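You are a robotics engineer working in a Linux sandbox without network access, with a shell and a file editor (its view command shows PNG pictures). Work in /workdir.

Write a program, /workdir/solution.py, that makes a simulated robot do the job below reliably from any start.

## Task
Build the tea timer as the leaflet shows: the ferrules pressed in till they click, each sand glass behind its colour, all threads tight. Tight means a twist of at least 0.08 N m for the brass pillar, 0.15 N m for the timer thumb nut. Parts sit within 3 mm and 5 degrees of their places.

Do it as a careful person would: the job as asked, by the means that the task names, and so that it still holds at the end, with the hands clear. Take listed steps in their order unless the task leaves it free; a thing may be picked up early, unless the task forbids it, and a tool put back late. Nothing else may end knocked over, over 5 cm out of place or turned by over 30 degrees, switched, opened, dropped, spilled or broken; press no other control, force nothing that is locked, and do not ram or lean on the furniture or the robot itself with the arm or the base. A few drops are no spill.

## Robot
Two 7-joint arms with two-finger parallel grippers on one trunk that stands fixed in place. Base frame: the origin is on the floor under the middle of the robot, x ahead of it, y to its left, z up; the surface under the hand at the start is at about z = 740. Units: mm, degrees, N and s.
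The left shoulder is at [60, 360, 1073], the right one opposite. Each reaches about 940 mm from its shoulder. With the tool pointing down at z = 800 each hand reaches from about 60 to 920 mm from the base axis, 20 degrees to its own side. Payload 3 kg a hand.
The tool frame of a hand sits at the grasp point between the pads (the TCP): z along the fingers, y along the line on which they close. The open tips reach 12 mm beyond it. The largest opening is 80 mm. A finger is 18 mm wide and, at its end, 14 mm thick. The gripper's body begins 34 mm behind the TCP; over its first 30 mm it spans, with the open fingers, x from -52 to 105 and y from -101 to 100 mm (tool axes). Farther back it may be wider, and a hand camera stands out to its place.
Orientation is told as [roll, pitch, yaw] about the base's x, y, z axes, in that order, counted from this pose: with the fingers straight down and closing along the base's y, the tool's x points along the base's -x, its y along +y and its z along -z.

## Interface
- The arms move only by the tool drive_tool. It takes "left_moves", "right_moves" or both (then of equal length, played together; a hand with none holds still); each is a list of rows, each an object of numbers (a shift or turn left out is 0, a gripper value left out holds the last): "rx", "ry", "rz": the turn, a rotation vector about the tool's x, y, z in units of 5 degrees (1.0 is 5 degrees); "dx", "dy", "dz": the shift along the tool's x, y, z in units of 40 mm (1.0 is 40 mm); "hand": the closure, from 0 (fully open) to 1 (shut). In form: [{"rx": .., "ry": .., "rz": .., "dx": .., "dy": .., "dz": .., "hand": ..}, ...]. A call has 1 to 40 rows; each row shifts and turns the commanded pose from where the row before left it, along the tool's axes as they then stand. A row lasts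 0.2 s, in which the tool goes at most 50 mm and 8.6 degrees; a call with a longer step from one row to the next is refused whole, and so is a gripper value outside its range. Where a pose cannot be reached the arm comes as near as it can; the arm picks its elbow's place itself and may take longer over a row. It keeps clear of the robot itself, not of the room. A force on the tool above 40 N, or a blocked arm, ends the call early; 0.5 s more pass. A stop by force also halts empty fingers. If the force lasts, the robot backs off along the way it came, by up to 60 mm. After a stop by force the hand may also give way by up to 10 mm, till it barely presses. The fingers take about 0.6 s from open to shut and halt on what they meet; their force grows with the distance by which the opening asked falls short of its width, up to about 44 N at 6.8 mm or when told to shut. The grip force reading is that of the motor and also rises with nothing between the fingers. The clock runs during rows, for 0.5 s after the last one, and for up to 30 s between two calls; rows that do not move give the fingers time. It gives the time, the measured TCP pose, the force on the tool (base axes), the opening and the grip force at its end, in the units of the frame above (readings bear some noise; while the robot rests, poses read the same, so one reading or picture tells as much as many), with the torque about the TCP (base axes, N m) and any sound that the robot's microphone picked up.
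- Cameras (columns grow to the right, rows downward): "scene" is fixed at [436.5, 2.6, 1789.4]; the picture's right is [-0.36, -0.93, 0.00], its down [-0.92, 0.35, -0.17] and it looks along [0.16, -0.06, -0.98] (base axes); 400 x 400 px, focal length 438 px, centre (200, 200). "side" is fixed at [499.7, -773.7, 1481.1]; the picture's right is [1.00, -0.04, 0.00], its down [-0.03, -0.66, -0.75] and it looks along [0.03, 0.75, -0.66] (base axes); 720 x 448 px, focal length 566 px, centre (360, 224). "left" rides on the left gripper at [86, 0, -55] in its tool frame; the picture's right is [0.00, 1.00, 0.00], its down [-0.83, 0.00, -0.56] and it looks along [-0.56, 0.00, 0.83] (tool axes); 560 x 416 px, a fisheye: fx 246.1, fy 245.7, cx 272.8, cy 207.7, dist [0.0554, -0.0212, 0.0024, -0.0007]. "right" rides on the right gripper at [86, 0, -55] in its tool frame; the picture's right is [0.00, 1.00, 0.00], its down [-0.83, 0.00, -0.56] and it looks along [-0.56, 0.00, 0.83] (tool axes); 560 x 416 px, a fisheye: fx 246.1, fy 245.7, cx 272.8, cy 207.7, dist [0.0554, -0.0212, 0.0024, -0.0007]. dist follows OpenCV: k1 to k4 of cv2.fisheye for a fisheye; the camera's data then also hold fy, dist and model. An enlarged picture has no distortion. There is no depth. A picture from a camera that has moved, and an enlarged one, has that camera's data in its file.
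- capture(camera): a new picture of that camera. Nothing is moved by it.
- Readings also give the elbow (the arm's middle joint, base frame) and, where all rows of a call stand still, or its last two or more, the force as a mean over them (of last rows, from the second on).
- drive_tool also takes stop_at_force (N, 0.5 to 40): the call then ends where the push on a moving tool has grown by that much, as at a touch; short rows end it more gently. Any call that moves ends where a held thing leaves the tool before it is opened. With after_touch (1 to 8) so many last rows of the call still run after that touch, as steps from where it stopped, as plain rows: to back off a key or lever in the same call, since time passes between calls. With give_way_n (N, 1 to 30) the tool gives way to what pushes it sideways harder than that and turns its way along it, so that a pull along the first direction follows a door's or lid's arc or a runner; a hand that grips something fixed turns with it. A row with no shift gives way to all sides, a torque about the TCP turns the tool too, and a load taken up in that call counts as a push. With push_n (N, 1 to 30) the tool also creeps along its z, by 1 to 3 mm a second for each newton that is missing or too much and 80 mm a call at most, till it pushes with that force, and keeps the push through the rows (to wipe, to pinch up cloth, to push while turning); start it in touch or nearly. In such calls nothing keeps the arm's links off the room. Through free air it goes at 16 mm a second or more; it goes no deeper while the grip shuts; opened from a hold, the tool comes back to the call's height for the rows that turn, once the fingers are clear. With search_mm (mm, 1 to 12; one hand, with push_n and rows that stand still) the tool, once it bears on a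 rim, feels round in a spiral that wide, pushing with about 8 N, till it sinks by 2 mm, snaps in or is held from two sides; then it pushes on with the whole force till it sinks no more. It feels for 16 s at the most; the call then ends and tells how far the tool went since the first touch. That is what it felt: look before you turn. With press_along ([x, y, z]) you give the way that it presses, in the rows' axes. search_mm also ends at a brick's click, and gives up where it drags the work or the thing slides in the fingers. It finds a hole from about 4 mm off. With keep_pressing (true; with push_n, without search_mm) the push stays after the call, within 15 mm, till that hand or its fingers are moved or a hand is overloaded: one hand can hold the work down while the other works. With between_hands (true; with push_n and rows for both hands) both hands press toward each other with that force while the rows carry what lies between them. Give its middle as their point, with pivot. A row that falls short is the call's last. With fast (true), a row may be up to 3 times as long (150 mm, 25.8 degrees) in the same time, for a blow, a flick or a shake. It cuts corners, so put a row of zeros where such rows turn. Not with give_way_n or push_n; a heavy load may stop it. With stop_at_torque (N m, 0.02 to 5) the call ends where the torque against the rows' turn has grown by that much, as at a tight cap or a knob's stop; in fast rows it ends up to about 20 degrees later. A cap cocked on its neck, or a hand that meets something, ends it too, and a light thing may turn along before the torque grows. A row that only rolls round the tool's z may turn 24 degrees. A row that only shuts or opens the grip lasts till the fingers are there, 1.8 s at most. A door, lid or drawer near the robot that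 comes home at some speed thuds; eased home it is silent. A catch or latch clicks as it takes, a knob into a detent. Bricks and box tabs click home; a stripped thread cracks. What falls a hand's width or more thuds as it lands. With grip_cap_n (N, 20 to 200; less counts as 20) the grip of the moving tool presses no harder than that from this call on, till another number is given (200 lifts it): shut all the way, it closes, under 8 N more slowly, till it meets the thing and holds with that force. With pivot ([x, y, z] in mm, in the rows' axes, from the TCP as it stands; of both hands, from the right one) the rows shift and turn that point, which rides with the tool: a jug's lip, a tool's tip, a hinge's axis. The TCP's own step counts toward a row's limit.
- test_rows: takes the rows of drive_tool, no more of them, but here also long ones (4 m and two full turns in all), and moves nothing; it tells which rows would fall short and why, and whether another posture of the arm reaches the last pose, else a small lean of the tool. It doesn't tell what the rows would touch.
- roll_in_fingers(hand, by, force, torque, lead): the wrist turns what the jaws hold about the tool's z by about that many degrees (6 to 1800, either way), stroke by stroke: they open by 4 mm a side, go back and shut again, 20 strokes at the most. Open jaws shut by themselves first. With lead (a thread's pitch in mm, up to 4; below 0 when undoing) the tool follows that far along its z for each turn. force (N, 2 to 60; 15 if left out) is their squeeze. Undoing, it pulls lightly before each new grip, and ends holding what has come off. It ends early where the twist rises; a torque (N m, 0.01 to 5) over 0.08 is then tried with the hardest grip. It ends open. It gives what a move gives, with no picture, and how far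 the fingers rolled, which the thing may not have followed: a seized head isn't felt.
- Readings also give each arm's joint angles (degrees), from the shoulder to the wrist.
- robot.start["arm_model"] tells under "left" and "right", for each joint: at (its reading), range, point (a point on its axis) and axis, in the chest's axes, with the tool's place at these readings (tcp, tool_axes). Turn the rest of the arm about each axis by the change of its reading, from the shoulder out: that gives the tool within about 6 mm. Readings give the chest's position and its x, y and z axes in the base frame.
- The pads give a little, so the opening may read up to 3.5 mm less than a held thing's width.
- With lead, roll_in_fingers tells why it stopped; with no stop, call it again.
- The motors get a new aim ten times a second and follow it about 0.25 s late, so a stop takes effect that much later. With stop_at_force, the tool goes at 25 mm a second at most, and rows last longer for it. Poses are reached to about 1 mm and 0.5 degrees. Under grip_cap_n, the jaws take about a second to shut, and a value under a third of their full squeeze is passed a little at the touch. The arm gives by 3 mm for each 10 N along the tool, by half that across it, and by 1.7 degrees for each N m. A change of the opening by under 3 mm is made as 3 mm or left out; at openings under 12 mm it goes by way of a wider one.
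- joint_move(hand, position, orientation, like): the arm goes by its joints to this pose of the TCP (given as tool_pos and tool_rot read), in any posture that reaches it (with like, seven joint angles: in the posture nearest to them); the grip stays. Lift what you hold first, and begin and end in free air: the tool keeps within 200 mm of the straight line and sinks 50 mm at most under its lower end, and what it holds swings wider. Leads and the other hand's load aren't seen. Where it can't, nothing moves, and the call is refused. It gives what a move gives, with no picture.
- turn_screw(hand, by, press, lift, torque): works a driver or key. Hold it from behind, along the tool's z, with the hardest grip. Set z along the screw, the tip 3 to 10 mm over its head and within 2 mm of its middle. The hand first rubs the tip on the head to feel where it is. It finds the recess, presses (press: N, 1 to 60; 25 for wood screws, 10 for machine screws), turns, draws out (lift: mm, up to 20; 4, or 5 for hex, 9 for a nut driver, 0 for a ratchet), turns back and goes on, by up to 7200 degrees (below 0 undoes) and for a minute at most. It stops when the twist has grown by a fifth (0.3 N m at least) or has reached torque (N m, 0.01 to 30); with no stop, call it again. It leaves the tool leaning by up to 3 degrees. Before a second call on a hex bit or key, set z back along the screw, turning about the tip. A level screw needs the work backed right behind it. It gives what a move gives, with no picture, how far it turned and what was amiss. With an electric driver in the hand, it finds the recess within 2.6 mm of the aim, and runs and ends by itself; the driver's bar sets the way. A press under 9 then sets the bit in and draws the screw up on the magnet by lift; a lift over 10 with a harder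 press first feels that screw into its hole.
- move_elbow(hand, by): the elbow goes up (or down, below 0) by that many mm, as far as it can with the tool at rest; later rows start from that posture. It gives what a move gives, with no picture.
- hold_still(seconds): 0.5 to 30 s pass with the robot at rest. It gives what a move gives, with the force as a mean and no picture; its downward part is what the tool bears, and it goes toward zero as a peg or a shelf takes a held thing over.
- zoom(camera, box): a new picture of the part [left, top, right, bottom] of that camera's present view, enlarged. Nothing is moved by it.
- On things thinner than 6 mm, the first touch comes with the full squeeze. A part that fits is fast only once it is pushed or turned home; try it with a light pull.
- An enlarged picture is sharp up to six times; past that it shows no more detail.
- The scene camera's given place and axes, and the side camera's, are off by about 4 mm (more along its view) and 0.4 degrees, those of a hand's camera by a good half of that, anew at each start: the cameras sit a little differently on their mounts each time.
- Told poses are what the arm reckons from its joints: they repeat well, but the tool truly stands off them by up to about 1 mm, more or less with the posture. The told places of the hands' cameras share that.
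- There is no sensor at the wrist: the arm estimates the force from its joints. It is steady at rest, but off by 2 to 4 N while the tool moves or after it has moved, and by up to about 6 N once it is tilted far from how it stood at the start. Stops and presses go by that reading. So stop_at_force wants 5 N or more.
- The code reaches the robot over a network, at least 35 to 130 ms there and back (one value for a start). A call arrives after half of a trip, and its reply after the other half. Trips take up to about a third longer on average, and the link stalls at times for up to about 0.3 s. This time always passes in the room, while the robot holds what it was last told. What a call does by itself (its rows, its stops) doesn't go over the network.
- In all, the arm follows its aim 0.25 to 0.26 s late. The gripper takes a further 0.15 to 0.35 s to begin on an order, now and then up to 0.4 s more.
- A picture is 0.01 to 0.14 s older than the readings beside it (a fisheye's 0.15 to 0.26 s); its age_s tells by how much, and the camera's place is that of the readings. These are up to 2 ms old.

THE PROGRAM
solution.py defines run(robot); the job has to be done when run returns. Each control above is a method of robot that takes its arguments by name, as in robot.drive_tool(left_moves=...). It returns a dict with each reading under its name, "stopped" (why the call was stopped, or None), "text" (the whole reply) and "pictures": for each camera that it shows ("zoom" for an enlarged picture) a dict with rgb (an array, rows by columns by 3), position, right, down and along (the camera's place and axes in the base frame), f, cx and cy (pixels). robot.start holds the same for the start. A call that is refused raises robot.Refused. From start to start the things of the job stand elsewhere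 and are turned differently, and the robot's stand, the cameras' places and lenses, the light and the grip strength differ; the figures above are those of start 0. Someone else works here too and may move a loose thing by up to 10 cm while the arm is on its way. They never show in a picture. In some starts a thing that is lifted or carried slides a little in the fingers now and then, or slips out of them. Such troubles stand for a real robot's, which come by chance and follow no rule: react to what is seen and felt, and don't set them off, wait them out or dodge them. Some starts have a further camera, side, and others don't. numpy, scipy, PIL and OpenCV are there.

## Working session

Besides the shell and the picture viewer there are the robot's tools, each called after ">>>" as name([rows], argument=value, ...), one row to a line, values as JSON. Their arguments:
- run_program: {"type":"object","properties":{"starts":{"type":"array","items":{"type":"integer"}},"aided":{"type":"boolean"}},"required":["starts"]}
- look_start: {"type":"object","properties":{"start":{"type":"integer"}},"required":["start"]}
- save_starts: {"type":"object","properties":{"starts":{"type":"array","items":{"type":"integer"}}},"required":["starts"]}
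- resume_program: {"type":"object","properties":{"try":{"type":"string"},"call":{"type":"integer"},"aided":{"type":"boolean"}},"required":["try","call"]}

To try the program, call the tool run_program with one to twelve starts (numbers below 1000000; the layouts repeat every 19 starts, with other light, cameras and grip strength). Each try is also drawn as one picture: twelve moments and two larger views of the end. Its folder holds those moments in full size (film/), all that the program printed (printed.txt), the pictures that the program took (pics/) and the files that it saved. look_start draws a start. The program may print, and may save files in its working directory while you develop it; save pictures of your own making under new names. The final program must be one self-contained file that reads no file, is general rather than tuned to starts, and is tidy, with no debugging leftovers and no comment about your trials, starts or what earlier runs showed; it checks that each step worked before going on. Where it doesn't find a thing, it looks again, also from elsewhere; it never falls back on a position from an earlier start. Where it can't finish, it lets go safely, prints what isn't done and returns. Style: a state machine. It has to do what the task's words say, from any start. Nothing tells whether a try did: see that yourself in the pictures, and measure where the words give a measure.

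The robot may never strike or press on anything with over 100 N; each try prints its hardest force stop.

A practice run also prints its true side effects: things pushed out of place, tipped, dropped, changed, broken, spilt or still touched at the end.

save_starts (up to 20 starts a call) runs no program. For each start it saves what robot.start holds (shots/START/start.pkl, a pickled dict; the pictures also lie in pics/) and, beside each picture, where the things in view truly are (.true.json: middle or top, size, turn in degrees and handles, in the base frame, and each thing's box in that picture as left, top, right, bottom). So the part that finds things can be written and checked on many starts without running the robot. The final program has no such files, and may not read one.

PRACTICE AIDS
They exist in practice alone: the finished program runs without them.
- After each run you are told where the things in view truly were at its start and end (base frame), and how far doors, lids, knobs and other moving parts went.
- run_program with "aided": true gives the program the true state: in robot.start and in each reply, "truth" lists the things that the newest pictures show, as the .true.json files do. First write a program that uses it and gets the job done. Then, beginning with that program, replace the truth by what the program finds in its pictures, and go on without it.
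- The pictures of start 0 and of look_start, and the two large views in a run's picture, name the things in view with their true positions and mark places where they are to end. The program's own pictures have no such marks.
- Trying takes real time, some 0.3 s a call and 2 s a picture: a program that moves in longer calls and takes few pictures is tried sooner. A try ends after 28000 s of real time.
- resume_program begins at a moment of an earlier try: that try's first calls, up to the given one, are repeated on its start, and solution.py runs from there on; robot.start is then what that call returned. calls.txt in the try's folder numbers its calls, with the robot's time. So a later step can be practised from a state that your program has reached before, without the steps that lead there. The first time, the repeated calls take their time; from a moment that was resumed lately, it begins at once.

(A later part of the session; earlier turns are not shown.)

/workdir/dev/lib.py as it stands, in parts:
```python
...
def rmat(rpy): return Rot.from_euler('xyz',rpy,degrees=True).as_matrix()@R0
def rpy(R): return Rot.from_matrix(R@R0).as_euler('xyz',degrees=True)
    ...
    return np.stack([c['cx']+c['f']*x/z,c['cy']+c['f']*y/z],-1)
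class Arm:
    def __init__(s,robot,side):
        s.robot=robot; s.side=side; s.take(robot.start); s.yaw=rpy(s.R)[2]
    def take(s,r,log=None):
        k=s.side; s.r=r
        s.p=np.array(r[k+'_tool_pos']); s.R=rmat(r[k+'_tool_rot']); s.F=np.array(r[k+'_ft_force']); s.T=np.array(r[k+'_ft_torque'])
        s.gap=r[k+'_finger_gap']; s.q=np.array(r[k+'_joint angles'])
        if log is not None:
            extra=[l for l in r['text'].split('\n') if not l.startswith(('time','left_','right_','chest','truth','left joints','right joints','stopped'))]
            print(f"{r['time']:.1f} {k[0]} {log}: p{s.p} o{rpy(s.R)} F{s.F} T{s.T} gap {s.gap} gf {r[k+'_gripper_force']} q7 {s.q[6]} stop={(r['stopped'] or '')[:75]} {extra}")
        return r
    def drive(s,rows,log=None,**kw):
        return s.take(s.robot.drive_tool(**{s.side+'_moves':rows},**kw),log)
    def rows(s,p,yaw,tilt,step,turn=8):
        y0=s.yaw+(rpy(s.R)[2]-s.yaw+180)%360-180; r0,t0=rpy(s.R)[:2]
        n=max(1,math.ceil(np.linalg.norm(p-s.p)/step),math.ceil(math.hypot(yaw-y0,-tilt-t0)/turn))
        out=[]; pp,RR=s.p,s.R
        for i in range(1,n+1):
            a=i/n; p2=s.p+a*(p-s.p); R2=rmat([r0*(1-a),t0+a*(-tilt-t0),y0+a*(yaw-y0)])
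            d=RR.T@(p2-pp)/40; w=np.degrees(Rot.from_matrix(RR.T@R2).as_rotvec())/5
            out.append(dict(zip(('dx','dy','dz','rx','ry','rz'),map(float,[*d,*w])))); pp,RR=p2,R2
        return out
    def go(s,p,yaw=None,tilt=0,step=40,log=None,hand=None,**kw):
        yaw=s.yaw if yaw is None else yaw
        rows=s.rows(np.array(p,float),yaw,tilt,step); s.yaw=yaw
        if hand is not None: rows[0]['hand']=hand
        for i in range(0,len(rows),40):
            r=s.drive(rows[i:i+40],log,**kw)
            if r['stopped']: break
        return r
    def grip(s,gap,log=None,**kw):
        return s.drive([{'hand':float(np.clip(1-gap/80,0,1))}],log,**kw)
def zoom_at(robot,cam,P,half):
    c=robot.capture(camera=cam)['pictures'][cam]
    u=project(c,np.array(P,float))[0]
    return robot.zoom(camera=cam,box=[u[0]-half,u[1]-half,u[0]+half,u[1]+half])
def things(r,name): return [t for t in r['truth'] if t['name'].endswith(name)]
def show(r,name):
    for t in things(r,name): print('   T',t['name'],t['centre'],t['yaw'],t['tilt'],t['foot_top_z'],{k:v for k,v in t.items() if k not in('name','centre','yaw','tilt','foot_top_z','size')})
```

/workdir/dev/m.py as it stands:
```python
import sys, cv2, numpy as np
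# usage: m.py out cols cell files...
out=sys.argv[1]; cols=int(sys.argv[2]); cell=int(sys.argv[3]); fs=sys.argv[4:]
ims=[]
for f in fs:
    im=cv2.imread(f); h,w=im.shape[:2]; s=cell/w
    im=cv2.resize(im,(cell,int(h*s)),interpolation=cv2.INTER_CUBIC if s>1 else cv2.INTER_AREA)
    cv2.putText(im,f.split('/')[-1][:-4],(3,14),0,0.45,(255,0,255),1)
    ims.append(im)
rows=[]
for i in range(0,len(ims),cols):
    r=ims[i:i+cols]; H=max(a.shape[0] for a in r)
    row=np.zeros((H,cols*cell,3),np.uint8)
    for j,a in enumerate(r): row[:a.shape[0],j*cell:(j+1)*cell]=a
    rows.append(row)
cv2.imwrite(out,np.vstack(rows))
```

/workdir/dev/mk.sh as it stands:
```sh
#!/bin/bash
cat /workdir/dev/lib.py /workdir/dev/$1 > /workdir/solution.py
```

>>> run_program(starts=[15])

```text
start 15: the program ran to its end; ended at 47 s after 41 calls; force stops 0; side effects: none; picture: runs/006_start15/film.png
truly, at the start (base frame, mm): timer base middle [503.0, -6.0, 756.0], turned 3.0 degrees; green sand glass middle [718.0, 250.0, 791.0], turned -70.0 degrees; yellow sand glass middle [736.0, 198.0, 791.0], turned -70.0 degrees; red sand glass middle [699.0, 301.0, 791.0], turned -70.0 degrees; walnut bar middle [619.0, -300.0, 747.0], turned -92.0 degrees; brass pillar middle [715.0, -241.0, 804.0], turned -66.0 degrees; timer thumb nut middle [506.0, -168.0, 748.0], turned 86.0 degrees; brass pillar middle [748.0, -314.0, 804.0], turned -66.0 degrees; timer thumb nut middle [539.0, -87.0, 748.0], turned 37.0 degrees; brass ferrule middle [551.0, 133.0, 749.0], turned 118.0 degrees; brass ferrule middle [640.0, 101.0, 749.0], turned -85.0 degrees; brass ferrule middle [475.0, 273.0, 749.0], turned -94.0 degrees; glass holder middle [718.0, 250.0, 752.0], turned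 -70.0 degrees; pillar board middle [731.0, -277.0, 750.0], turned -66.0 degrees; leaflet middle [926.0, 37.0, 873.0], turned -84.0 degrees
truly, at the end (base frame, mm): timer base middle [503.0, -6.0, 756.0], turned 3.0 degrees; green sand glass middle [718.0, 250.0, 791.0], turned -70.0 degrees; yellow sand glass middle [736.0, 198.0, 791.0], turned -70.0 degrees; red sand glass middle [699.0, 301.0, 791.0], turned -70.0 degrees; walnut bar middle [619.0, -300.0, 747.0], turned -92.0 degrees; brass pillar middle [715.0, -241.0, 804.0], turned -66.0 degrees; timer thumb nut middle [506.0, -168.0, 748.0], turned 86.0 degrees; brass pillar middle [748.0, -314.0, 804.0], turned -66.0 degrees; timer thumb nut middle [539.0, -87.0, 748.0], turned 37.0 degrees; brass ferrule middle [551.0, 133.0, 749.0], turned 118.0 degrees; brass ferrule middle [640.0, 101.0, 749.0], turned -85.0 degrees; brass ferrule middle [475.0, 273.0, 749.0], turned -94.0 degrees; pillar board middle [731.0, -277.0, 750.0], turned -66.0 degrees; glass holder middle [718.0, 250.0, 752.0], turned -70.0 degrees; leaflet middle [926.0, 37.0, 873.0], turned -84.0 degrees
 -198.8  889.4] o[-0.   0.1  0.1] F[-1.9 -2.5  1.9] T[ 0.39 -0.22  0.09] gap 80.0 gf 0.1 q7 17.8 stop= []
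22.3 r z10: p[ 598.9 -198.9  899.7] o[0.  0.  0.1] F[-1.3 -2.7 -0.1] T[ 0.37 -0.09 -0.04] gap 80.0 gf 0.1 q7 17.7 stop= []
23.1 r z10: p[ 599.1 -198.7  890. ] o[0.  0.  0.1] F[-0.2  0.2  1. ] T[-0.01 -0.23  0.02] gap 80.0 gf 0.1 q7 17.8 stop= []
23.8 r z10: p[ 598.9 -198.9  900.1] o[0.  0.  0.1] F[-1.9 -0.7 -0.6] T[ 0.18 -0.19  0.04] gap 80.0 gf 0.1 q7 17.7 stop= []
26.4 r z10slow: p[ 599.2 -199.   889.8] o[-0.   0.1  0.1] F[-0.9  0.3  1.3] T[ 0.04 -0.19 -0.07] gap 80.0 gf 0.1 q7 17.8 stop= []
28.9 r z10slow: p[ 599.2 -198.6  900.2] o[0.  0.  0.1] F[-2.6  0.1 -0.9] T[-0.03 -0.32 -0.07] gap 80.0 gf 0.0 q7 17.7 stop= []
31.5 r z10slow: p[ 599.1 -198.8  890. ] o[-0.   0.1  0.1] F[-1.6  0.5  1.3] T[ 0.13 -0.1   0.06] gap 80.0 gf 0.0 q7 17.9 stop= []
34.0 r z10slow: p[ 599.4 -198.5  900.1] o[0.  0.  0.1] F[-0.8  0.3 -0.3] T[ 0.04 -0.06 -0.04] gap 80.0 gf 0.1 q7 17.8 stop= []
35.4 r z10+still: p[ 599.3 -198.4  890.1] o[0.  0.  0.1] F[-0.3 -0.9  1. ] T[0.14 0.   0.03] gap 80.0 gf 0.0 q7 17.9 stop= []
36.7 r z10+still: p[ 599.2 -198.5  899.7] o[0.  0.  0.1] F[-0.4 -1.   0. ] T[ 0.26 -0.04  0.18] gap 80.0 gf 0.1 q7 17.8 stop= []
38.1 r z10+still: p[ 599.3 -198.5  890.1] o[-0.   0.1  0.1] F[0.3 0.7 1.7] T[ 0.06 -0.09  0.01] gap 80.0 gf 0.0 q7 17.9 stop= []
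39.5 r z10+still: p[ 599.1 -198.4  899.6] o[0.  0.  0.1] F[-0.8 -0.5 -1.4] T[ 0.18 -0.18  0.15] gap 80.0 gf 0.1 q7 17.8 stop= []
41.2 r x120+still: p[ 479.6 -198.8  899.9] o[-0.   0.1  0.1] F[-0.1 -1.3  2.2] T[ 0.32 -0.12  0.08] gap 80.0 gf 0.0 q7 21.1 stop= []
43.0 r x120+still: p[ 599.4 -199.4  900.1] o[0.  0.  0.1] F[-1.  -0.6  0.7] T[ 0.07 -0.21  0.07] gap 80.0 gf 0.2 q7 17.7 stop= []
44.7 r x120+still: p[ 479.5 -198.8  899.9] o[0.  0.  0.1] F[0.4 0.1 0.9] T[ 0.07  0.1  -0.04] gap 80.0 gf 0.0 q7 21.1 stop= []
46.5 r x120+still: p[ 599.5 -199.1  899.8] o[0.  0.  0.1] F[-0.5  0.5 -0.5] T[ 0.08  0.01 -0.09] gap 80.0 gf 0.1 q7 17.8 stop= []
[ 513.4 -199.4  954.5] ['stopped', 'text', 'taken', 'pictures']
[ 513.5 -199.4  954.5] ['stopped', 'text', 'taken', 'pictures']
{'stopped': None, 'text': 'right hand would fall short: row 1 (row 1: the arm is stretched; short by 149.0 mm and 0.0 degrees; no clear posture reaches the last pose from here)', 'right hand would fall short': 'row 1 (row 1: the arm is stretched; short by 149.0 mm and 0.0 degrees; no clear posture reaches the last pose from here)', 'pictures': {}}
```

```bash
cd /workdir; head -24 runs/006_start15/printed.txt | cut -c1-100
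```

```text
1.4 r a: p[ 599.3 -200.   899.9] o[0.  0.  0.1] F[ 0.6 -0.5 -0.5] T[ 0.03  0.   -0.08] gap 80.0 gf 0
2.1 r still: p[ 599.2 -200.1  899.9] o[0.  0.  0.1] F[ 0.6 -0.5 -0.5] T[ 0.08  0.05 -0.02] gap 80.0 
2.9 r still: p[ 599.2 -200.1  899.9] o[0.  0.  0.1] F[ 0.8 -0.5 -0.7] T[ 0.1   0.08 -0.03] gap 80.0 
3.7 r still: p[ 599.2 -200.1  899.9] o[-0.   0.1  0.1] F[ 0.6 -0.6 -0.5] T[ 0.11  0.05 -0.04] gap 80
4.6 r still: p[ 599.2 -200.1  899.9] o[0.  0.  0.1] F[ 0.7 -0.4 -0.5] T[ 0.09  0.07 -0.02] gap 80.0 
5.3 r still: p[ 599.2 -200.1  899.9] o[0.  0.  0.1] F[ 0.6 -0.6 -0.5] T[ 0.11  0.06 -0.02] gap 80.0 
6.1 r still: p[ 599.2 -200.1  899.9] o[0.  0.  0.1] F[ 0.7 -0.4 -0.5] T[ 0.09  0.06 -0.02] gap 80.0 
6.8 r still: p[ 599.2 -200.1  899.9] o[0.  0.  0.1] F[ 0.6 -0.4 -0.5] T[ 0.09  0.05 -0.02] gap 80.0 
7.6 r still: p[ 599.2 -200.1  899.9] o[0.  0.  0.1] F[ 0.8 -0.4 -0.5] T[ 0.07  0.09 -0.02] gap 80.0 
9.0 r still4: p[ 599.2 -200.1  899.9] o[0.  0.  0.1] F[ 0.6 -0.5 -0.6] T[ 0.1   0.06 -0.02] gap 80.0
10.3 r still4: p[ 599.2 -200.1  899.9] o[0.  0.  0.1] F[ 0.7 -0.4 -0.7] T[ 0.08  0.06 -0.03] gap 80.
11.7 r still4: p[ 599.2 -200.1  899.9] o[0.  0.  0.1] F[ 0.6 -0.5 -0.5] T[ 0.08  0.07 -0.02] gap 80.
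13.0 r still4: p[ 599.2 -200.1  899.9] o[0.  0.  0.1] F[ 0.7 -0.4 -0.5] T[ 0.08  0.07 -0.02] gap 80.
14.2 r hold: p[ 599.2 -200.1  899.9] o[0.  0.  0.1] F[ 0.8 -0.2 -0.5] T[ 0.07  0.07 -0.02] gap 80.0 
15.2 r hold: p[ 599.2 -200.1  899.9] o[0.  0.  0.1] F[ 0.5 -0.4 -0.5] T[ 0.08  0.06 -0.03] gap 80.0 
16.3 r hold: p[ 599.2 -200.1  899.9] o[0.  0.  0.1] F[ 0.6 -0.3 -0.5] T[ 0.07  0.06 -0.03] gap 80.0 
17.0 r y+.2: p[ 599.2 -200.1  899.9] o[0.  0.  0.1] F[ 0.6 -0.4 -0.5] T[ 0.09  0.06 -0.03] gap 80.0 
17.8 r y+.2: p[ 599.7 -199.5  899.8] o[-0.   0.1  0.1] F[ 0.7 -1.  -0.8] T[0.07 0.16 0.01] gap 80.0 
18.5 r y+.2: p[ 599.7 -199.6  899.8] o[-0.   0.1  0.1] F[ 0.9 -1.1 -0.6] T[ 0.08  0.19 -0.01] gap 80
19.3 r y+.2: p[ 599.7 -199.6  899.8] o[0.  0.  0.1] F[ 0.9 -1.1 -0.9] T[ 0.07  0.17 -0.01] gap 80.0 
20.1 r y+.2: p[ 599.7 -199.6  899.8] o[0.  0.  0.1] F[ 0.8 -1.1 -0.6] T[0.09 0.17 0.  ] gap 80.0 gf 
20.8 r y+.2: p[ 598.9 -198.9  899.9] o[0.  0.  0.1] F[ 0.7 -1.4 -0.9] T[0.14 0.12 0.  ] gap 80.0 gf 
21.6 r z10: p[ 599.1 -198.8  889.4] o[-0.   0.1  0.1] F[-1.9 -2.5  1.9] T[ 0.39 -0.22  0.09] gap 80.
22.3 r z10: p[ 598.9 -198.9  899.7] o[0.  0.  0.1] F[-1.3 -2.7 -0.1] T[ 0.37 -0.09 -0.04] gap 80.0 g
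```

```bash
cd /workdir; python3 - <<'E'
s=open('dev/lib.py').read()
a=s.index('class Arm'); b=s.index('def zoom_at')
s=s[:a]+'''class Arm:
    def __init__(s,robot,side):
        s.robot=robot; s.side=side; s.take(robot.start); s.sync()
    def sync(s):
        s.cp=s.p.copy(); s.co=rpy(s.R)
        az=np.degrees(np.arctan2(s.p[1]-(360 if s.side=='left' else -360),s.p[0]-60))
        y=az+(s.q[6] if s.side=='left' else -s.q[6])
        s.co[2]=y+(s.co[2]-y+180)%360-180
    def take(s,r,log=None):
        k=s.side; s.r=r
        s.p=np.array(r[k+'_tool_pos']); s.R=rmat(r[k+'_tool_rot']); s.F=np.array(r[k+'_ft_force']); s.T=np.array(r[k+'_ft_torque'])
        s.gap=r[k+'_finger_gap']; s.q=np.array(r[k+'_joint angles'])
        if log is not None:
            extra=[l for l in r['text'].split('\\n') if not l.startswith(('time','left_','right_','chest','truth','left joints','right joints','stopped'))]
            print(f"{r['time']:.1f} {k[0]} {log}: p{s.p} o{rpy(s.R).round(1)} F{s.F} Tz {s.T[2]} gap {s.gap} gf {r[k+'_gripper_force']} {(r['stopped'] or '')[:85]} {extra or ''}")
        return r
    def drive(s,rows,log=None,**kw):
        r=s.take(s.robot.drive_tool(**{s.side+'_moves':rows},**kw),log)
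        if r['stopped'] or 'push_n' in kw or 'give_way_n' in kw: s.sync()
        return r
    def rows(s,p,o,step,turn=8):
        n=max(1,math.ceil(np.linalg.norm(p-s.cp)/step),math.ceil(np.linalg.norm(o-s.co)/turn))
        out=[]; pp,RR=s.cp,rmat(s.co)
        for i in range(1,n+1):
            a=i/n; p2=s.cp+a*(p-s.cp); R2=rmat(s.co+a*(o-s.co))
            d=RR.T@(p2-pp)/40; w=np.degrees(Rot.from_matrix(RR.T@R2).as_rotvec())/5
            out.append(dict(zip(('dx','dy','dz','rx','ry','rz'),map(float,[*d,*w])))); pp,RR=p2,R2
        return out
    def go(s,p,yaw=None,tilt=0,step=40,log=None,hand=None,exact=False,**kw):
        yaw=s.co[2] if yaw is None else yaw
        p=np.array(p,float); o=np.array([0,-tilt,yaw],float)
        rows=s.rows(p,o,step); s.cp=p; s.co=o
        if hand is not None: rows[0]['hand']=hand
        for i in range(0,len(rows),40):
            r=s.drive(rows[i:i+40],log,**kw)
            if r['stopped']: return r
        if exact:
            for i in range(3):
                if np.abs(s.p-p).max()<0.35 and np.abs((rpy(s.R)-o+180)%360-180).max()<.3: break
                s.sync(); r=s.go(p,yaw,tilt,log=log)
        return r
    def grip(s,gap,log=None,**kw):
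        return s.drive([{'hand':float(np.clip(1-gap/80,0,1))}],log,**kw)
    def roll(s,**kw):
        r=s.take(s.robot.roll_in_fingers(hand=s.side,**kw),'roll'); s.sync(); return r
'''+s[b:]
open('dev/lib.py','w').write(s)
E
cat > dev/e3.py <<'E'
def run(robot):
    L,R=Arm(robot,'left'),Arm(robot,'right')
    Z=lambda p,z: np.array([p[0],p[1],z],float)
    def base():
        b=things(robot.capture(camera='scene'),'timer base')[0]; print('base',b['centre'],b['yaw']); a=np.radians(b['yaw']); e=np.array([np.cos(a),np.sin(a),0]); n=np.array([-e[1],e[0],0])
        return (lambda u,v=6: np.array([*b['centre'][:2],0])+u*e+v*n),b['yaw']
    T0=robot.start
    L.go([400,500,1000],0); R.go([400,-500,1000],0)
    for u,t in zip((78,-78),things(T0,'pillar')):
        B,by=base(); P=t['centre']; s=B(u)
        R.go(Z(P,950),0,hand=.5); R.go(Z(P,831),step=20,exact=True); R.grip(0,log='grip'); R.go(Z(P,860),step=10); R.go(Z(P,970)); R.go(Z(s,970)); R.go(Z(s,858),exact=True,step=20)
        R.go(Z(s,840),log='touch',step=1,stop_at_force=6)
        for i in range(3):
            r=R.roll(by=1800,force=20,torque=0.13,lead=1.0)
            if r['stopped']: break
        R.go(Z(R.p,970)); R.go([400,-500,1000],0)
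    show(robot.capture(camera='scene'),'pillar')
    R.go([500,-280,950],90,35); R.go([500,-130,805],90,35)
    for u,t,dy in zip((0,37,-37),things(T0,'ferrule'),(35,180+20,20)):
        B,by=base(); P=t['centre']; s=B(u); yaw=by+dy
        if yaw>90: yaw-=360
        L.go(Z(P,950),0,hand=.45); L.go(Z(P,762),step=20,exact=True); L.grip(0,log='grip'); L.go(Z(P,950)); L.go(Z(s,950),yaw); L.go(Z(s,790),step=20,exact=True,log='over')
        show(zoom_at(robot,'right',Z(s,765),30),'ferrule')
        L.go(Z(s,770),log='touch',step=1,stop_at_force=6)
        show(zoom_at(robot,'right',Z(s,765),30),'ferrule')
        for f in (10,20,30):
            L.drive([{}]*10,log='push%d'%f,push_n=f)
        show(zoom_at(robot,'right',Z(s,765),30),'ferrule')
        L.go(Z(L.p,L.p[2]+1)); L.grip(36); L.go(Z(s,800)); L.grip(0); L.go(Z(s,786),exact=True)
        L.go(Z(s,760),log='press',step=1,stop_at_force=38)
        L.go(Z(s,800))
        show(zoom_at(robot,'right',Z(s,765),30),'ferrule')
        L.go(Z(s,950)); L.go([400,500,1000],0)
E
dev/mk.sh e3.py
```

```text
(no output)
```

>>> run_program(starts=[15], aided=true)

```text
start 15: the program ran to its end; ended at 406 s after 146 calls; force stops 5, the hardest at 42 N; side effects: none; picture: runs/007_start15/film.png
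truly, at the start (base frame, mm): timer base middle [503.0, -6.0, 756.0], turned 3.0 degrees; green sand glass middle [718.0, 250.0, 791.0], turned -70.0 degrees; yellow sand glass middle [736.0, 198.0, 791.0], turned -70.0 degrees; red sand glass middle [699.0, 301.0, 791.0], turned -70.0 degrees; walnut bar middle [619.0, -300.0, 747.0], turned -92.0 degrees; brass pillar middle [715.0, -241.0, 804.0], turned -66.0 degrees; timer thumb nut middle [506.0, -168.0, 748.0], turned 86.0 degrees; brass pillar middle [748.0, -314.0, 804.0], turned -66.0 degrees; timer thumb nut middle [539.0, -87.0, 748.0], turned 37.0 degrees; brass ferrule middle [551.0, 133.0, 749.0], turned 118.0 degrees; brass ferrule middle [640.0, 101.0, 749.0], turned -85.0 degrees; brass ferrule middle [475.0, 273.0, 749.0], turned -94.0 degrees; glass holder middle [718.0, 250.0, 752.0], turned -70.0 degrees; pillar board middle [731.0, -277.0, 750.0], turned -66.0 degrees; leaflet middle [926.0, 37.0, 873.0], turned -84.0 degrees
truly, at the end (base frame, mm): timer base middle [503.0, -8.0, 756.0], turned 4.0 degrees; green sand glass middle [718.0, 250.0, 791.0], turned -70.0 degrees; yellow sand glass middle [736.0, 198.0, 791.0], turned -70.0 degrees; red sand glass middle [699.0, 301.0, 791.0], turned -70.0 degrees; walnut bar middle [619.0, -300.0, 747.0], turned -92.0 degrees; brass pillar middle [580.0, 4.0, 816.0], turned -60.0 degrees; timer thumb nut middle [506.0, -168.0, 748.0], turned 86.0 degrees; brass pillar middle [424.0, -7.0, 816.0], turned -59.0 degrees; timer thumb nut middle [539.0, -87.0, 748.0], turned 37.0 degrees; brass ferrule middle [502.0, -2.0, 764.0], turned 161.0 degrees; brass ferrule middle [539.0, 1.0, 764.0], turned 123.0 degrees; brass ferrule middle [465.0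, -4.0, 764.0], turned -81.0 degrees; pillar board middle [731.0, -277.0, 750.0], turned -66.0 degrees; glass holder middle [718.0, 250.0, 752.0], turned -70.0 degrees
T brass ferrule [539.0, 1.0, 764.0] 123.0 0 [755.0, 773.0] {}
   T brass ferrule [475.0, 273.0, 749.0] -94.0 0 [740.0, 758.0] {}
356.5 l press: p[538.9   1.1 785.3] o[   0.     0.  -156.3] F[-0.5  1.2  5.5] Tz 0.17 gap 0.0 gf 26.3 stopped in row 18 (left hand): the force on the tool changed by as much as was asked; ['stops so far: 4, the hardest at 42 N']
   T brass ferrule [502.0, -2.0, 764.0] 161.0 0 [755.0, 773.0] {}
   T brass ferrule [539.0, 1.0, 764.0] 123.0 0 [755.0, 773.0] {}
   T brass ferrule [475.0, 273.0, 749.0] -94.0 0 [740.0, 758.0] {}
base [503.0, -8.0, 756.0] 4.0
371.8 l grip: p[474.8 272.4 761.8] o[0.1 0.  0.3] F[1.8 1.3 0.2] Tz 0.2 gap 26.0 gf 33.7  ['stops so far: 4, the hardest at 42 N']
377.8 l over: p[465.9  -4.8 790.3] o[-0.1 -0.3 24.2] F[1.1 0.1 0.6] Tz 0.09 gap 26.0 gf 33.8  ['stops so far: 4, the hardest at 42 N']
   T brass ferrule [502.0, -2.0, 764.0] 161.0 0 [755.0, 773.0] {}
   T brass ferrule [539.0, 1.0, 764.0] 123.0 0 [755.0, 773.0] {}
   T brass ferrule [466.0, -5.0, 778.0] -70.0 1 [768.0, 787.0] {}
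380.8 l touch: p[466.   -4.8 782.9] o[-0.1 -0.2 24.2] F[0.7 0.7 0.9] Tz 0.19 gap 26.0 gf 33.8 stopped in row 12 (left hand): the force on the tool changed by as much as was asked; ['stops so far: 4, the hardest at 42 N']
   T brass ferrule [502.0, -2.0, 764.0] 161.0 0 [755.0, 773.0] {}
   T brass ferrule [539.0, 1.0, 764.0] 123.0 0 [755.0, 773.0] {}
   T brass ferrule [467.0, -5.0, 770.0] -70.0 1 [761.0, 779.0] {}
383.4 l push10: p[465.8  -4.8 782.7] o[-0.2 -0.4 24.2] F[-1.5  2.9  8. ] Tz 0.2 gap 26.0 gf 33.5  ['stops so far: 4, the hardest at 42 N']
386.0 l push20: p[464.8  -4.4 780.6] o[-0.3 -0.4 24.2] F[-7.   8.  18.7] Tz 0.19 gap 26.1 gf 34.5  ['stops so far: 4, the hardest at 42 N']
388.5 l push30: p[464.8  -4.2 776.5] o[-0.6 -0.5 24.1] F[-9. 11. 29.] Tz 0.28 gap 26.1 gf 34.1  ['stops so far: 4, the hardest at 42 N']
   T brass ferrule [502.0, -2.0, 764.0] 161.0 0 [755.0, 773.0] {}
   T brass ferrule [539.0, 1.0, 764.0] 123.0 0 [755.0, 773.0] {}
   T brass ferrule [465.0, -4.0, 768.0] -76.0 15 [756.0, 780.0] {}
399.5 l press: p[467.2  -5.8 785.2] o[-0.1 -0.3 24.3] F[-1.7  2.7  9.3] Tz 0.05 gap 1.7 gf 5.3 stopped in row 13 (left hand): the force on the tool passed its limit at 42 N (the re ['stops so far: 5, the hardest at 42 N']
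   T brass ferrule [502.0, -2.0, 764.0] 161.0 0 [755.0, 773.0] {}
   T brass ferrule [539.0, 1.0, 764.0] 123.0 0 [755.0, 773.0] {}
   T brass ferrule [465.0, -4.0, 764.0] -81.0 0 [755.0, 773.0] {}
```

```bash
cd /workdir; grep -v "475.0, 273\|640.0, 101\|551.0, 133" runs/007_start15/printed.txt | head -48 | cut -c1-200; python3 dev/m.py view/a.png 4 300 runs/007_start15/pics/*zoom.png
```

```text
base [503.0, -6.0, 756.0] 3.0
12.5 r grip: p[ 715.1 -241.1  831. ] o[-0.4  0.3 -0.4] F[ 0.6 -0.5  0.7] Tz -0.02 gap 17.6 gf 34.2  
24.5 r touch: p[580.6   5.  847. ] o[-0.4 -0.1  0.1] F[-0.1  1.2  1.7] Tz 0.14 gap 17.6 gf 34.5 stopped in row 16 (right hand): the force on the tool changed by as much as was asked 
85.2 r roll: p[580.3   4.3 843.5] o[ -0.9   0.  -91.4] F[-2.4 -0.5  0.2] Tz -0.12 gap 28.6 gf 0.1  ['fingers rolled: 990.0', 'strokes: 7']
129.9 r roll: p[580.    4.1 842.4] o[ 0.6  0.2 56.9] F[-1.1 -0.2  1.8] Tz -0.14 gap 28.6 gf 0.0 the twist at the wrist rose to the torque asked for ['fingers rolled: 440.0', 'strokes: 5']
base [503.0, -6.0, 756.0] 3.0
143.2 r grip: p[ 748.3 -313.9  831.1] o[0.  0.2 0.2] F[-1.1 -0.7 -0.6] Tz 0.04 gap 17.6 gf 33.8  
155.6 r touch: p[425.3  -4.8 847.1] o[0.1 0.2 0.1] F[-1.9 -2.1  1.6] Tz 0.11 gap 17.6 gf 34.0 stopped in row 13 (right hand): the force on the tool changed by as much as was asked 
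217.9 r roll: p[423.3  -6.3 843.5] o[ -0.8  -0.2 -90.9] F[-1.2 -1.1  0. ] Tz 0.02 gap 28.6 gf 0.0  ['fingers rolled: 990.0', 'strokes: 7']
263.0 r roll: p[423.8  -6.3 842.1] o[ 0.5  1.  58.3] F[-0.6 -2.1  0.3] Tz -0.06 gap 28.6 gf 0.1 the twist at the wrist rose to the torque asked for ['fingers rolled: 441.0', 'strokes: 5']
   T brass pillar [580.0, 4.0, 816.0] -60.0 0 [762.0, 870.0] {}
   T brass pillar [424.0, -7.0, 816.0] -59.0 0 [762.0, 870.0] {}
base [502.0, -7.0, 756.0] 4.0
280.8 l grip: p[550.6 133.1 762.1] o[ 0.  -0.1  0. ] F[1.6 1.1 1.9] Tz 0.19 gap 25.9 gf 34.0  
286.2 l over: p[501.6  -1.7 789.9] o[ 0.  -0.1 38.7] F[1.4 0.9 1.8] Tz 0.18 gap 25.9 gf 34.0  
287.0 l over: p[501.3  -0.2 789.4] o[ 0.  -0.1 39.3] F[2.  0.1 0.1] Tz 0.13 gap 25.9 gf 34.0  
287.8 l over: p[501.9  -1.7 790.1] o[ 0.  -0.1 39.2] F[ 0.9  1.2 -1.5] Tz 0.06 gap 25.9 gf 34.6  
288.5 l over: p[500.9  -0.8 790.1] o[-0.1  0.4 38.7] F[1.1 1.3 0.4] Tz 0.04 gap 25.9 gf 33.7  
   T brass ferrule [501.0, -1.0, 777.0] 157.0 1 [768.0, 786.0] {}
292.0 l touch: p[502.   -1.  778.4] o[-0.1  0.4 38.7] F[0.  1.2 0.9] Tz 0.29 gap 25.9 gf 34.4 stopped in row 14 (left hand): the force on the tool changed by as much as was asked; 
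   T brass ferrule [502.0, -1.0, 765.0] 157.0 1 [756.0, 775.0] {}
294.7 l push10: p[502.5  -1.3 778.2] o[-0.2  0.3 38.7] F[-1.  2.  9.] Tz 0.26 gap 25.9 gf 33.7  
297.2 l push20: p[502.7  -1.6 777.9] o[-0.3  0.3 38.8] F[-4.9  5.1 20.6] Tz 0.26 gap 25.9 gf 33.7  
298.5 l push30: p[502.7  -0.7 774.3] o[ 0.   0.4 38.8] F[0.9 0.9 1. ] Tz 0.3 gap 26.0 gf 34.0 stopped in row 4 (left hand): the force on the tool passed its limit at 40 N (the rea ['stops so far: 1, t
   T brass ferrule [502.0, -1.0, 764.0] 161.0 0 [755.0, 773.0] {}
309.5 l press: p[501.9  -1.  785.1] o[-0.1  0.  38.8] F[ 2.6 -0.5  2.8] Tz 0.13 gap 0.0 gf 0.0 stopped in row 15 (left hand): the force on the tool passed its limit at 42 N (the re ['heard: snap', 'st
   T brass ferrule [502.0, -2.0, 764.0] 161.0 0 [755.0, 773.0] {}
base [503.0, -8.0, 756.0] 4.0
324.6 l grip: p[640.3 100.7 762. ] o[-0.2  0.2  0.2] F[0.  1.1 0.5] Tz 0.12 gap 26.0 gf 33.7  ['stops so far: 3, the hardest at 42 N']
332.9 l over: p[539.8   0.2 790. ] o[   0.1   -0.2 -155.8] F[0.2 1.3 0.2] Tz 0.27 gap 25.9 gf 33.7  ['stops so far: 3, the hardest at 42 N']
333.6 l over: p[539.8   0.4 790. ] o[   0.1   -0.2 -156.3] F[1.6 1.  0.2] Tz 0.25 gap 25.9 gf 33.9  ['stops so far: 3, the hardest at 42 N']
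334.4 l over: p[539.9   0.6 789.7] o[  -0.2    0.2 -155.8] F[1.9 0.9 0.6] Tz 0.25 gap 25.9 gf 34.1  ['stops so far: 3, the hardest at 42 N']
335.2 l over: p[538.7   0.9 790.9] o[   0.1   -0.1 -156.4] F[0.3 0.7 0.2] Tz 0.29 gap 25.9 gf 34.8  ['stops so far: 3, the hardest at 42 N']
   T brass ferrule [502.0, -2.0, 764.0] 161.0 0 [755.0, 773.0] {}
   T brass ferrule [539.0, 1.0, 777.0] 122.0 1 [768.0, 787.0] {}
338.6 l touch: p[538.7   0.9 778.6] o[   0.1   -0.2 -156.3] F[0.7 0.1 1. ] Tz 0.3 gap 25.9 gf 33.9 stopped in row 14 (left hand): the force on the tool changed by as much as was asked; ['stops so far:
   T brass ferrule [502.0, -2.0, 764.0] 161.0 0 [755.0, 773.0] {}
   T brass ferrule [539.0, 1.0, 765.0] 122.0 0 [756.0, 774.0] {}
341.3 l push10: p[538.9   0.5 778.4] o[   0.1   -0.1 -156.3] F[-2.3  2.2  9.6] Tz 0.31 gap 25.9 gf 33.5  ['stops so far: 3, the hardest at 42 N']
343.9 l push20: p[538.7   0.2 778. ] o[   0.2    0.1 -156.3] F[-5.8  5.  19.2] Tz 0.31 gap 25.9 gf 33.8  ['stops so far: 3, the hardest at 42 N']
345.2 l push30: p[538.9   1.  774.3] o[   0.1    0.  -156.3] F[-3.6  2.8  3.3] Tz 0.14 gap 26.0 gf 34.1 stopped in row 4 (left hand): the force on the tool passed its limit at 40 N (the rea ['heard: s
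   T brass ferrule [502.0, -2.0, 764.0] 161.0 0 [755.0, 773.0] {}
   T brass ferrule [539.0, 1.0, 764.0] 123.0 0 [755.0, 773.0] {}
356.5 l press: p[538.9   1.1 785.3] o[   0.     0.  -156.3] F[-0.5  1.2  5.5] Tz 0.17 gap 0.0 gf 26.3 stopped in row 18 (left hand): the force on the tool changed by as much as was asked; ['stops so f
   T brass ferrule [502.0, -2.0, 764.0] 161.0 0 [755.0, 773.0] {}
   T brass ferrule [539.0, 1.0, 764.0] 123.0 0 [755.0, 773.0] {}
base [503.0, -8.0, 756.0] 4.0
371.8 l grip: p[474.8 272.4 761.8] o[0.1 0.  0.3] F[1.8 1.3 0.2] Tz 0.2 gap 26.0 gf 33.7  ['stops so far: 4, the hardest at 42 N']
```

View /workdir/view/a.png

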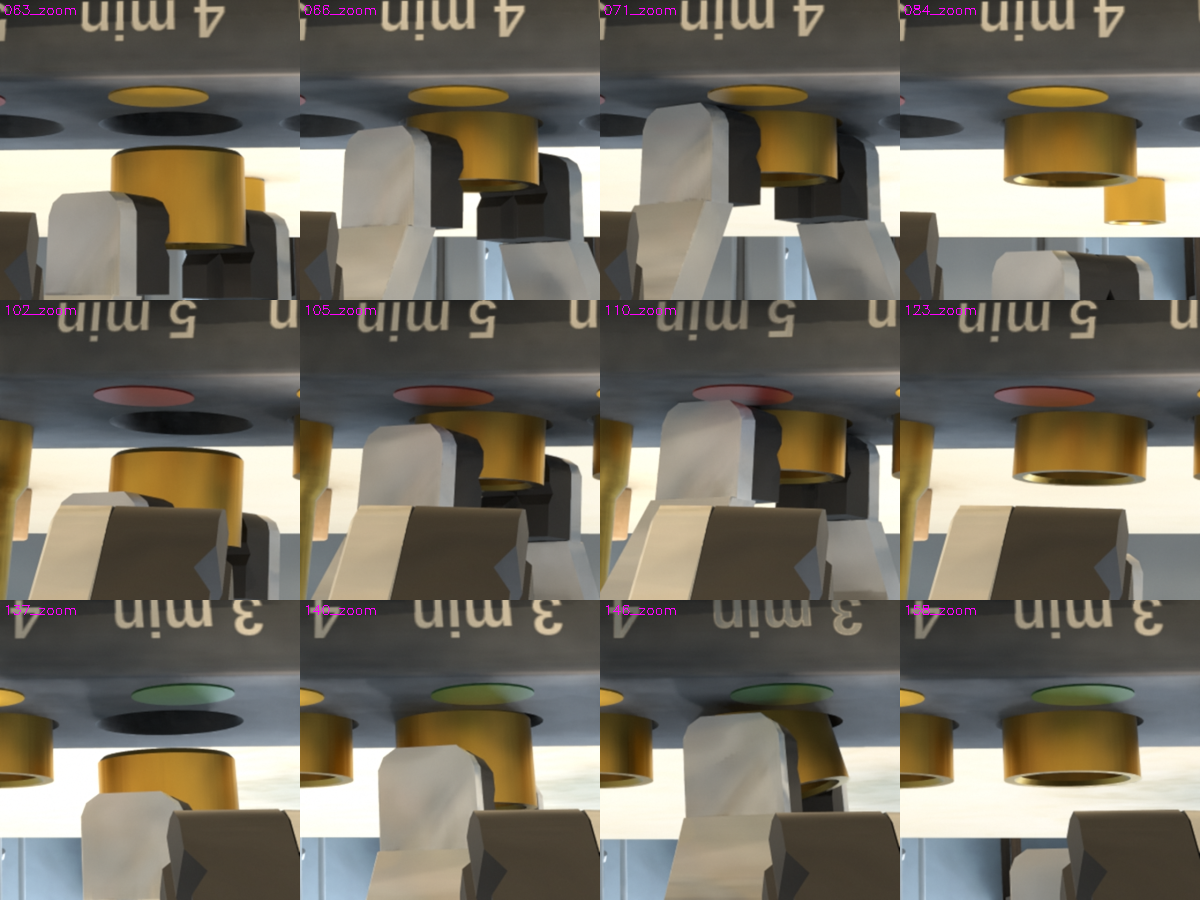

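```bash
cd /workdir; grep "heard\|stops so far: [12]" runs/007_start15/printed.txt | cut -c1-12,95-330; ls -l --time-style=full-iso runs/007_start15/ solution.py dev/e3.py runs/006_start15/film.png| awk '{print $7,$9}'; ls -l --time-style=full-iso runs/007_start15/pics | sed -n '2p;$p'
```

```text
298.5 l pushstopped in row 4 (left hand): the force on the tool passed its limit at 40 N (the rea ['stops so far: 1, the hardest at 40 N']
309.5 l pres stopped in row 15 (left hand): the force on the tool passed its limit at 42 N (the re ['heard: snap', 'stops so far: 3, the hardest at 42 N']
345.2 l push0 gf 34.1 stopped in row 4 (left hand): the force on the tool passed its limit at 40 N (the rea ['heard: snap', 'stops so far: 4, the hardest at 42 N']
02:14:55.843319749 dev/e3.py
00:00:00.000000000 runs/006_start15/film.png
02:14:55.851138029 solution.py
 
 
 
00:00:00.000000000 calls.txt
02:29:58.443666688 film
00:00:00.000000000 film.png
02:29:22.579683730 pics
02:29:22.591668298 printed.txt
02:15:15.985961295 solution.py
-rw-r--r-- 1 agent agent    272 1970-01-01 00:00:00.000000000 +0000 000_left.json
-rw-r--r-- 1 agent agent 306265 1970-01-01 00:00:00.000000000 +0000 158_zoom.png
```

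```bash
cd /workdir; cat > dev/times.sh <<'E'
for d in "$@"; do a=$(stat -c %Y $d/solution.py); b=$(stat -c %Y $d/printed.txt); c=$(stat -c %Y $d/film); echo $d start $(date -d @$a +%T) real $((b-a)) film $((c-b)) sim $(tail -1 $d/calls.txt | cut -d' ' -f1,2) pics $(ls $d/pics/*.png | wc -l); done
E
bash dev/times.sh runs/*
```

```text
runs/002_start8 start 01:57:09 real 31 film 6 sim 30 20.0 pics 25
runs/003_start8 start 01:59:07 real 30 film 6 sim 20 20.2 pics 17
runs/004_start8 start 02:00:27 real 18 film 6 sim 14 12.6 pics 12
runs/005_start15 start 02:03:42 real 256 film 19 sim 36 157.2 pics 19
runs/006_start15 start 02:13:25 real 50 film 7 sim 41 46.6 pics 6
runs/007_start15 start 02:15:15 real 847 film 36 sim 146 405.6 pics 34
```

```bash
cd /workdir; sed -i "s/'right joints','stopped'))/'right joints','stopped','stops so'))/; s/or '')\[:85\]/or '')[-40:]/" dev/lib.py; cat > dev/e4.py <<'E'
def run(robot):
    L,R=Arm(robot,'left'),Arm(robot,'right')
    Z=lambda p,z: np.array([p[0],p[1],z],float)
    def zoomT(*a): return zoom_at(robot,*a)
    R.go([500,-160,870],90,35)
    for P,s in (((736,198),(502,-1.6)),((718,250),(465,-4.2)),((699,301),(539,1))):
        L.go(Z(P,900),4,hand=.5); L.go(Z(P,828),step=20); L.grip(0,log='grip',grip_cap_n=20); L.go(Z(P,850),step=10); L.go(Z(P,975)); L.go(Z(s,975)); L.go(Z(s,861),step=20,exact=True)
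        L.go(Z(s,830),log='touch',step=3,stop_at_force=6)
        L.grip(36,log='open'); L.go(Z(s,900),step=20)
        show(zoomT('right',Z(s,810),75),'glass')
    L.go(Z(s,975)); L.go([500,200,950],-90,35); L.go([500,160,860],-90,35)
    R.go([500,-200,950],90,0); P=(619,-300)
    R.go(Z(P,900),88,hand=.2); R.go(Z(P,754),step=25); R.grip(0,log='grip',grip_cap_n=200); R.go(Z(P,950)); s=(502,-1.5)
    R.go(Z(s,950),4)
    zoomT('left',Z(s,936),110)
    R.go(Z(s,890),exact=True)
    show(zoomT('right',Z((424,-7),890),22),'bar'); zoomT('right',Z((580,4),890),22); zoomT('left',Z(s,870),110)
    R.go(Z(s,850),log='touch',step=2,stop_at_force=6)
    show(zoomT('left',Z(s,850),110),'bar')
    R.grip(60); R.go(Z(s,950))
    r=zoomT('left',Z(s,850),110); show(r,'bar'); show(r,'glass')
    L.go([580,160,870],-90,35)
    P=(506,-168); s=(580,4)
    R.go(Z(P,950),0,hand=.5); R.go(Z(P,757),step=25); R.grip(0,log='grip'); R.go(Z(P,950)); R.go(Z(s,950),90); R.go(Z(s,893),exact=True)
    show(zoomT('left',Z(s,870),25),'nut')
    R.go(Z(s,870),log='touch',step=2,stop_at_force=6)
    show(zoomT('left',Z(s,870),25),'nut')
    R.go(R.p,200,log='unwind',hand=.6)
    for k in range(7):
        R.grip(0,log='grip')
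        R.drive([{'rz':24/5,'dz':24/360/40}]*12,log='turn',stop_at_torque=0.2); stop=R.r['stopped']; R.sync()
        show(zoomT('left',Z(s,870),25),'nut')
        R.grip(32,log='open')
        if stop: break
        R.drive([{'rz':-24/5}]*12,log='back'); R.sync()
    R.roll(by=360,force=30,torque=0.22,lead=1.0)
    r=zoomT('left',Z(s,870),25); show(r,'nut'); show(r,'pillar'); show(robot.capture(camera='scene'),'base')
    R.go(Z(s,950))
E
dev/mk.sh e4.py
```

```text
(no output)
```

>>> resume_program(try="007_start15", call=146, aided=true)

```text
start 15: the program crashed; ended at 479 s after 54 calls; force stops 5, the hardest at 42 N; side effects: timer bar is still touched; picture: runs/008_start15/film.png
truly, at the start (base frame, mm): timer base middle [503.0, -6.0, 756.0], turned 3.0 degrees; green sand glass middle [718.0, 250.0, 791.0], turned -70.0 degrees; yellow sand glass middle [736.0, 198.0, 791.0], turned -70.0 degrees; red sand glass middle [699.0, 301.0, 791.0], turned -70.0 degrees; walnut bar middle [619.0, -300.0, 747.0], turned -92.0 degrees; brass pillar middle [715.0, -241.0, 804.0], turned -66.0 degrees; timer thumb nut middle [506.0, -168.0, 748.0], turned 86.0 degrees; brass pillar middle [748.0, -314.0, 804.0], turned -66.0 degrees; timer thumb nut middle [539.0, -87.0, 748.0], turned 37.0 degrees; brass ferrule middle [551.0, 133.0, 749.0], turned 118.0 degrees; brass ferrule middle [640.0, 101.0, 749.0], turned -85.0 degrees; brass ferrule middle [475.0, 273.0, 749.0], turned -94.0 degrees; glass holder middle [718.0, 250.0, 752.0], turned -70.0 degrees; pillar board middle [731.0, -277.0, 750.0], turned -66.0 degrees; leaflet middle [926.0, 37.0, 873.0], turned -84.0 degrees
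truly, at the end (base frame, mm): timer base middle [503.0, -8.0, 756.0], turned 4.0 degrees; green sand glass middle [465.0, -4.0, 804.0], turned -75.0 degrees; yellow sand glass middle [502.0, -1.0, 804.0], turned -65.0 degrees; red sand glass middle [539.0, 1.0, 804.0], turned -71.0 degrees; walnut bar middle [504.0, -1.0, 943.0], turned -176.0 degrees; brass pillar middle [580.0, 4.0, 816.0], turned -60.0 degrees; timer thumb nut middle [506.0, -168.0, 748.0], turned 86.0 degrees; brass pillar middle [424.0, -7.0, 816.0], turned -59.0 degrees; timer thumb nut middle [539.0, -87.0, 748.0], turned 37.0 degrees; brass ferrule middle [502.0, -2.0, 764.0], turned 161.0 degrees; brass ferrule middle [539.0, 1.0, 764.0], turned 123.0 degrees; brass ferrule middle [465.0, -4.0, 764.0], turned -81.0 degrees; glass holder middle [718.0, 250.0, 752.0], turned -70.0 degrees; pillar board middle [731.0, -277.0, 750.0], turned -66.0 degrees; leaflet middle [926.0, 37.0, 873.0], turned -84.0 degrees
3.1] o[0.1 0.  3.8] F[ 0.9 -0.1  1.6] Tz 0.31 gap 19.8 gf 20.1 row's line, as far along as the tool got 
423.9 l open: p[502.   -1.9 853. ] o[0.1 0.  3.8] F[0.8 0.  1.8] Tz 0.29 gap 35.8 gf 0.2  
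   T green sand glass [718.0, 250.0, 791.0] -70.0 0 [746.0, 836.0] {}
   T yellow sand glass [502.0, -1.0, 804.0] -65.0 0 [759.0, 849.0] {}
   T red sand glass [699.0, 302.0, 791.0] -70.0 0 [746.0, 836.0] {}
430.7 l grip: p[717.3 250.3 826.5] o[-0.3  0.2  4.1] F[1.1 0.4 1.5] Tz 0.28 gap 19.8 gf 20.4  
440.4 l touch: p[465.6  -4.3 851.4] o[ 0.1 -0.1  4.1] F[0.6 0.3 0.5] Tz 0.04 gap 19.8 gf 20.3 row's line, as far along as the tool got 
441.6 l open: p[465.7  -4.3 851.4] o[ 0.1 -0.1  4.1] F[0.8 0.3 0.7] Tz 0.0 gap 35.8 gf 0.0  
   T green sand glass [465.0, -3.0, 804.0] -77.0 2 [759.0, 850.0] {}
   T yellow sand glass [502.0, -1.0, 804.0] -65.0 0 [759.0, 849.0] {}
   T red sand glass [699.0, 302.0, 791.0] -70.0 0 [746.0, 836.0] {}
448.4 l grip: p[699.4 300.3 827.2] o[-0.1  0.1  4. ] F[1.7 0.6 0.9] Tz 0.43 gap 19.8 gf 20.5  
459.9 l touch: p[539.1   0.6 840.2] o[ 0.3 -0.2  4. ] F[0.9 0.2 0.7] Tz 0.27 gap 19.8 gf 20.0 row's line, as far along as the tool got 
461.0 l open: p[538.6   1.2 840.1] o[ 0.3 -0.2  4. ] F[ 1.9  0.  -0.2] Tz 0.2 gap 35.8 gf 0.1  
   T green sand glass [465.0, -4.0, 804.0] -75.0 0 [759.0, 849.0] {}
   T yellow sand glass [502.0, -1.0, 804.0] -65.0 0 [759.0, 849.0] {}
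   T red sand glass [539.0, 1.0, 804.0] -71.0 0 [759.0, 849.0] {}
474.4 r grip: p[ 618.7 -300.7  754.3] o[ 0.1 -0.2 87.8] F[-1.6  0.2  0.1] Tz 0.19 gap 35.8 gf 34.3  
Traceback (most recent call last):
  File "solution.py", line 81, in run
    zoomT('left',Z(s,936),110)
    ~~~~~^^^^^^^^^^^^^^^^^^^^^
  File "solution.py", line 70, in zoomT
    def zoomT(*a): return zoom_at(robot,*a)
                          ~~~~~~~^^^^^^^^^^
  File "solution.py", line 63, in zoom_at
    return robot.zoom(camera=cam,box=[u[0]-half,u[1]-half,u[0]+half,u[1]+half])
           ~~~~~~~~~~^^^^^^^^^^^^^^^^^^^^^^^^^^^^^^^^^^^^^^^^^^^^^^^^^^^^^^^^^^
Refused: 483.6185733764114 is not a number from 0 to 416
```

```bash
cd /workdir; bash dev/times.sh runs/008*; python3 - <<'E'
s=open('dev/lib.py').read()
s=s.replace("    return robot.zoom(camera=cam,box=[u[0]-half","    h,w=c['rgb'].shape[:2]; u=np.clip(u,half,[w-half,h-half])\n    return robot.zoom(camera=cam,box=[u[0]-half")
open('dev/lib.py','w').write(s)
s=open('dev/e4.py').read()
s=s.replace("    zoomT('left',Z(s,936),110)\n","    L.go([500,160,860],-90,35); R.go(Z(s,915)); L.go([500,100,850],-90,60); zoomT('left',Z(s,901),130); L.go([500,160,860],-90,35)\n")
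s=s.replace("        show(zoomT('right',Z(s,810),75),'glass')\n","")
open('dev/e4.py','w').write(s)
E
dev/mk.sh e4.py
```

```text
runs/008_start15 start 02:32:25 real 878 film 46 sim 199 478.8 pics 7
```

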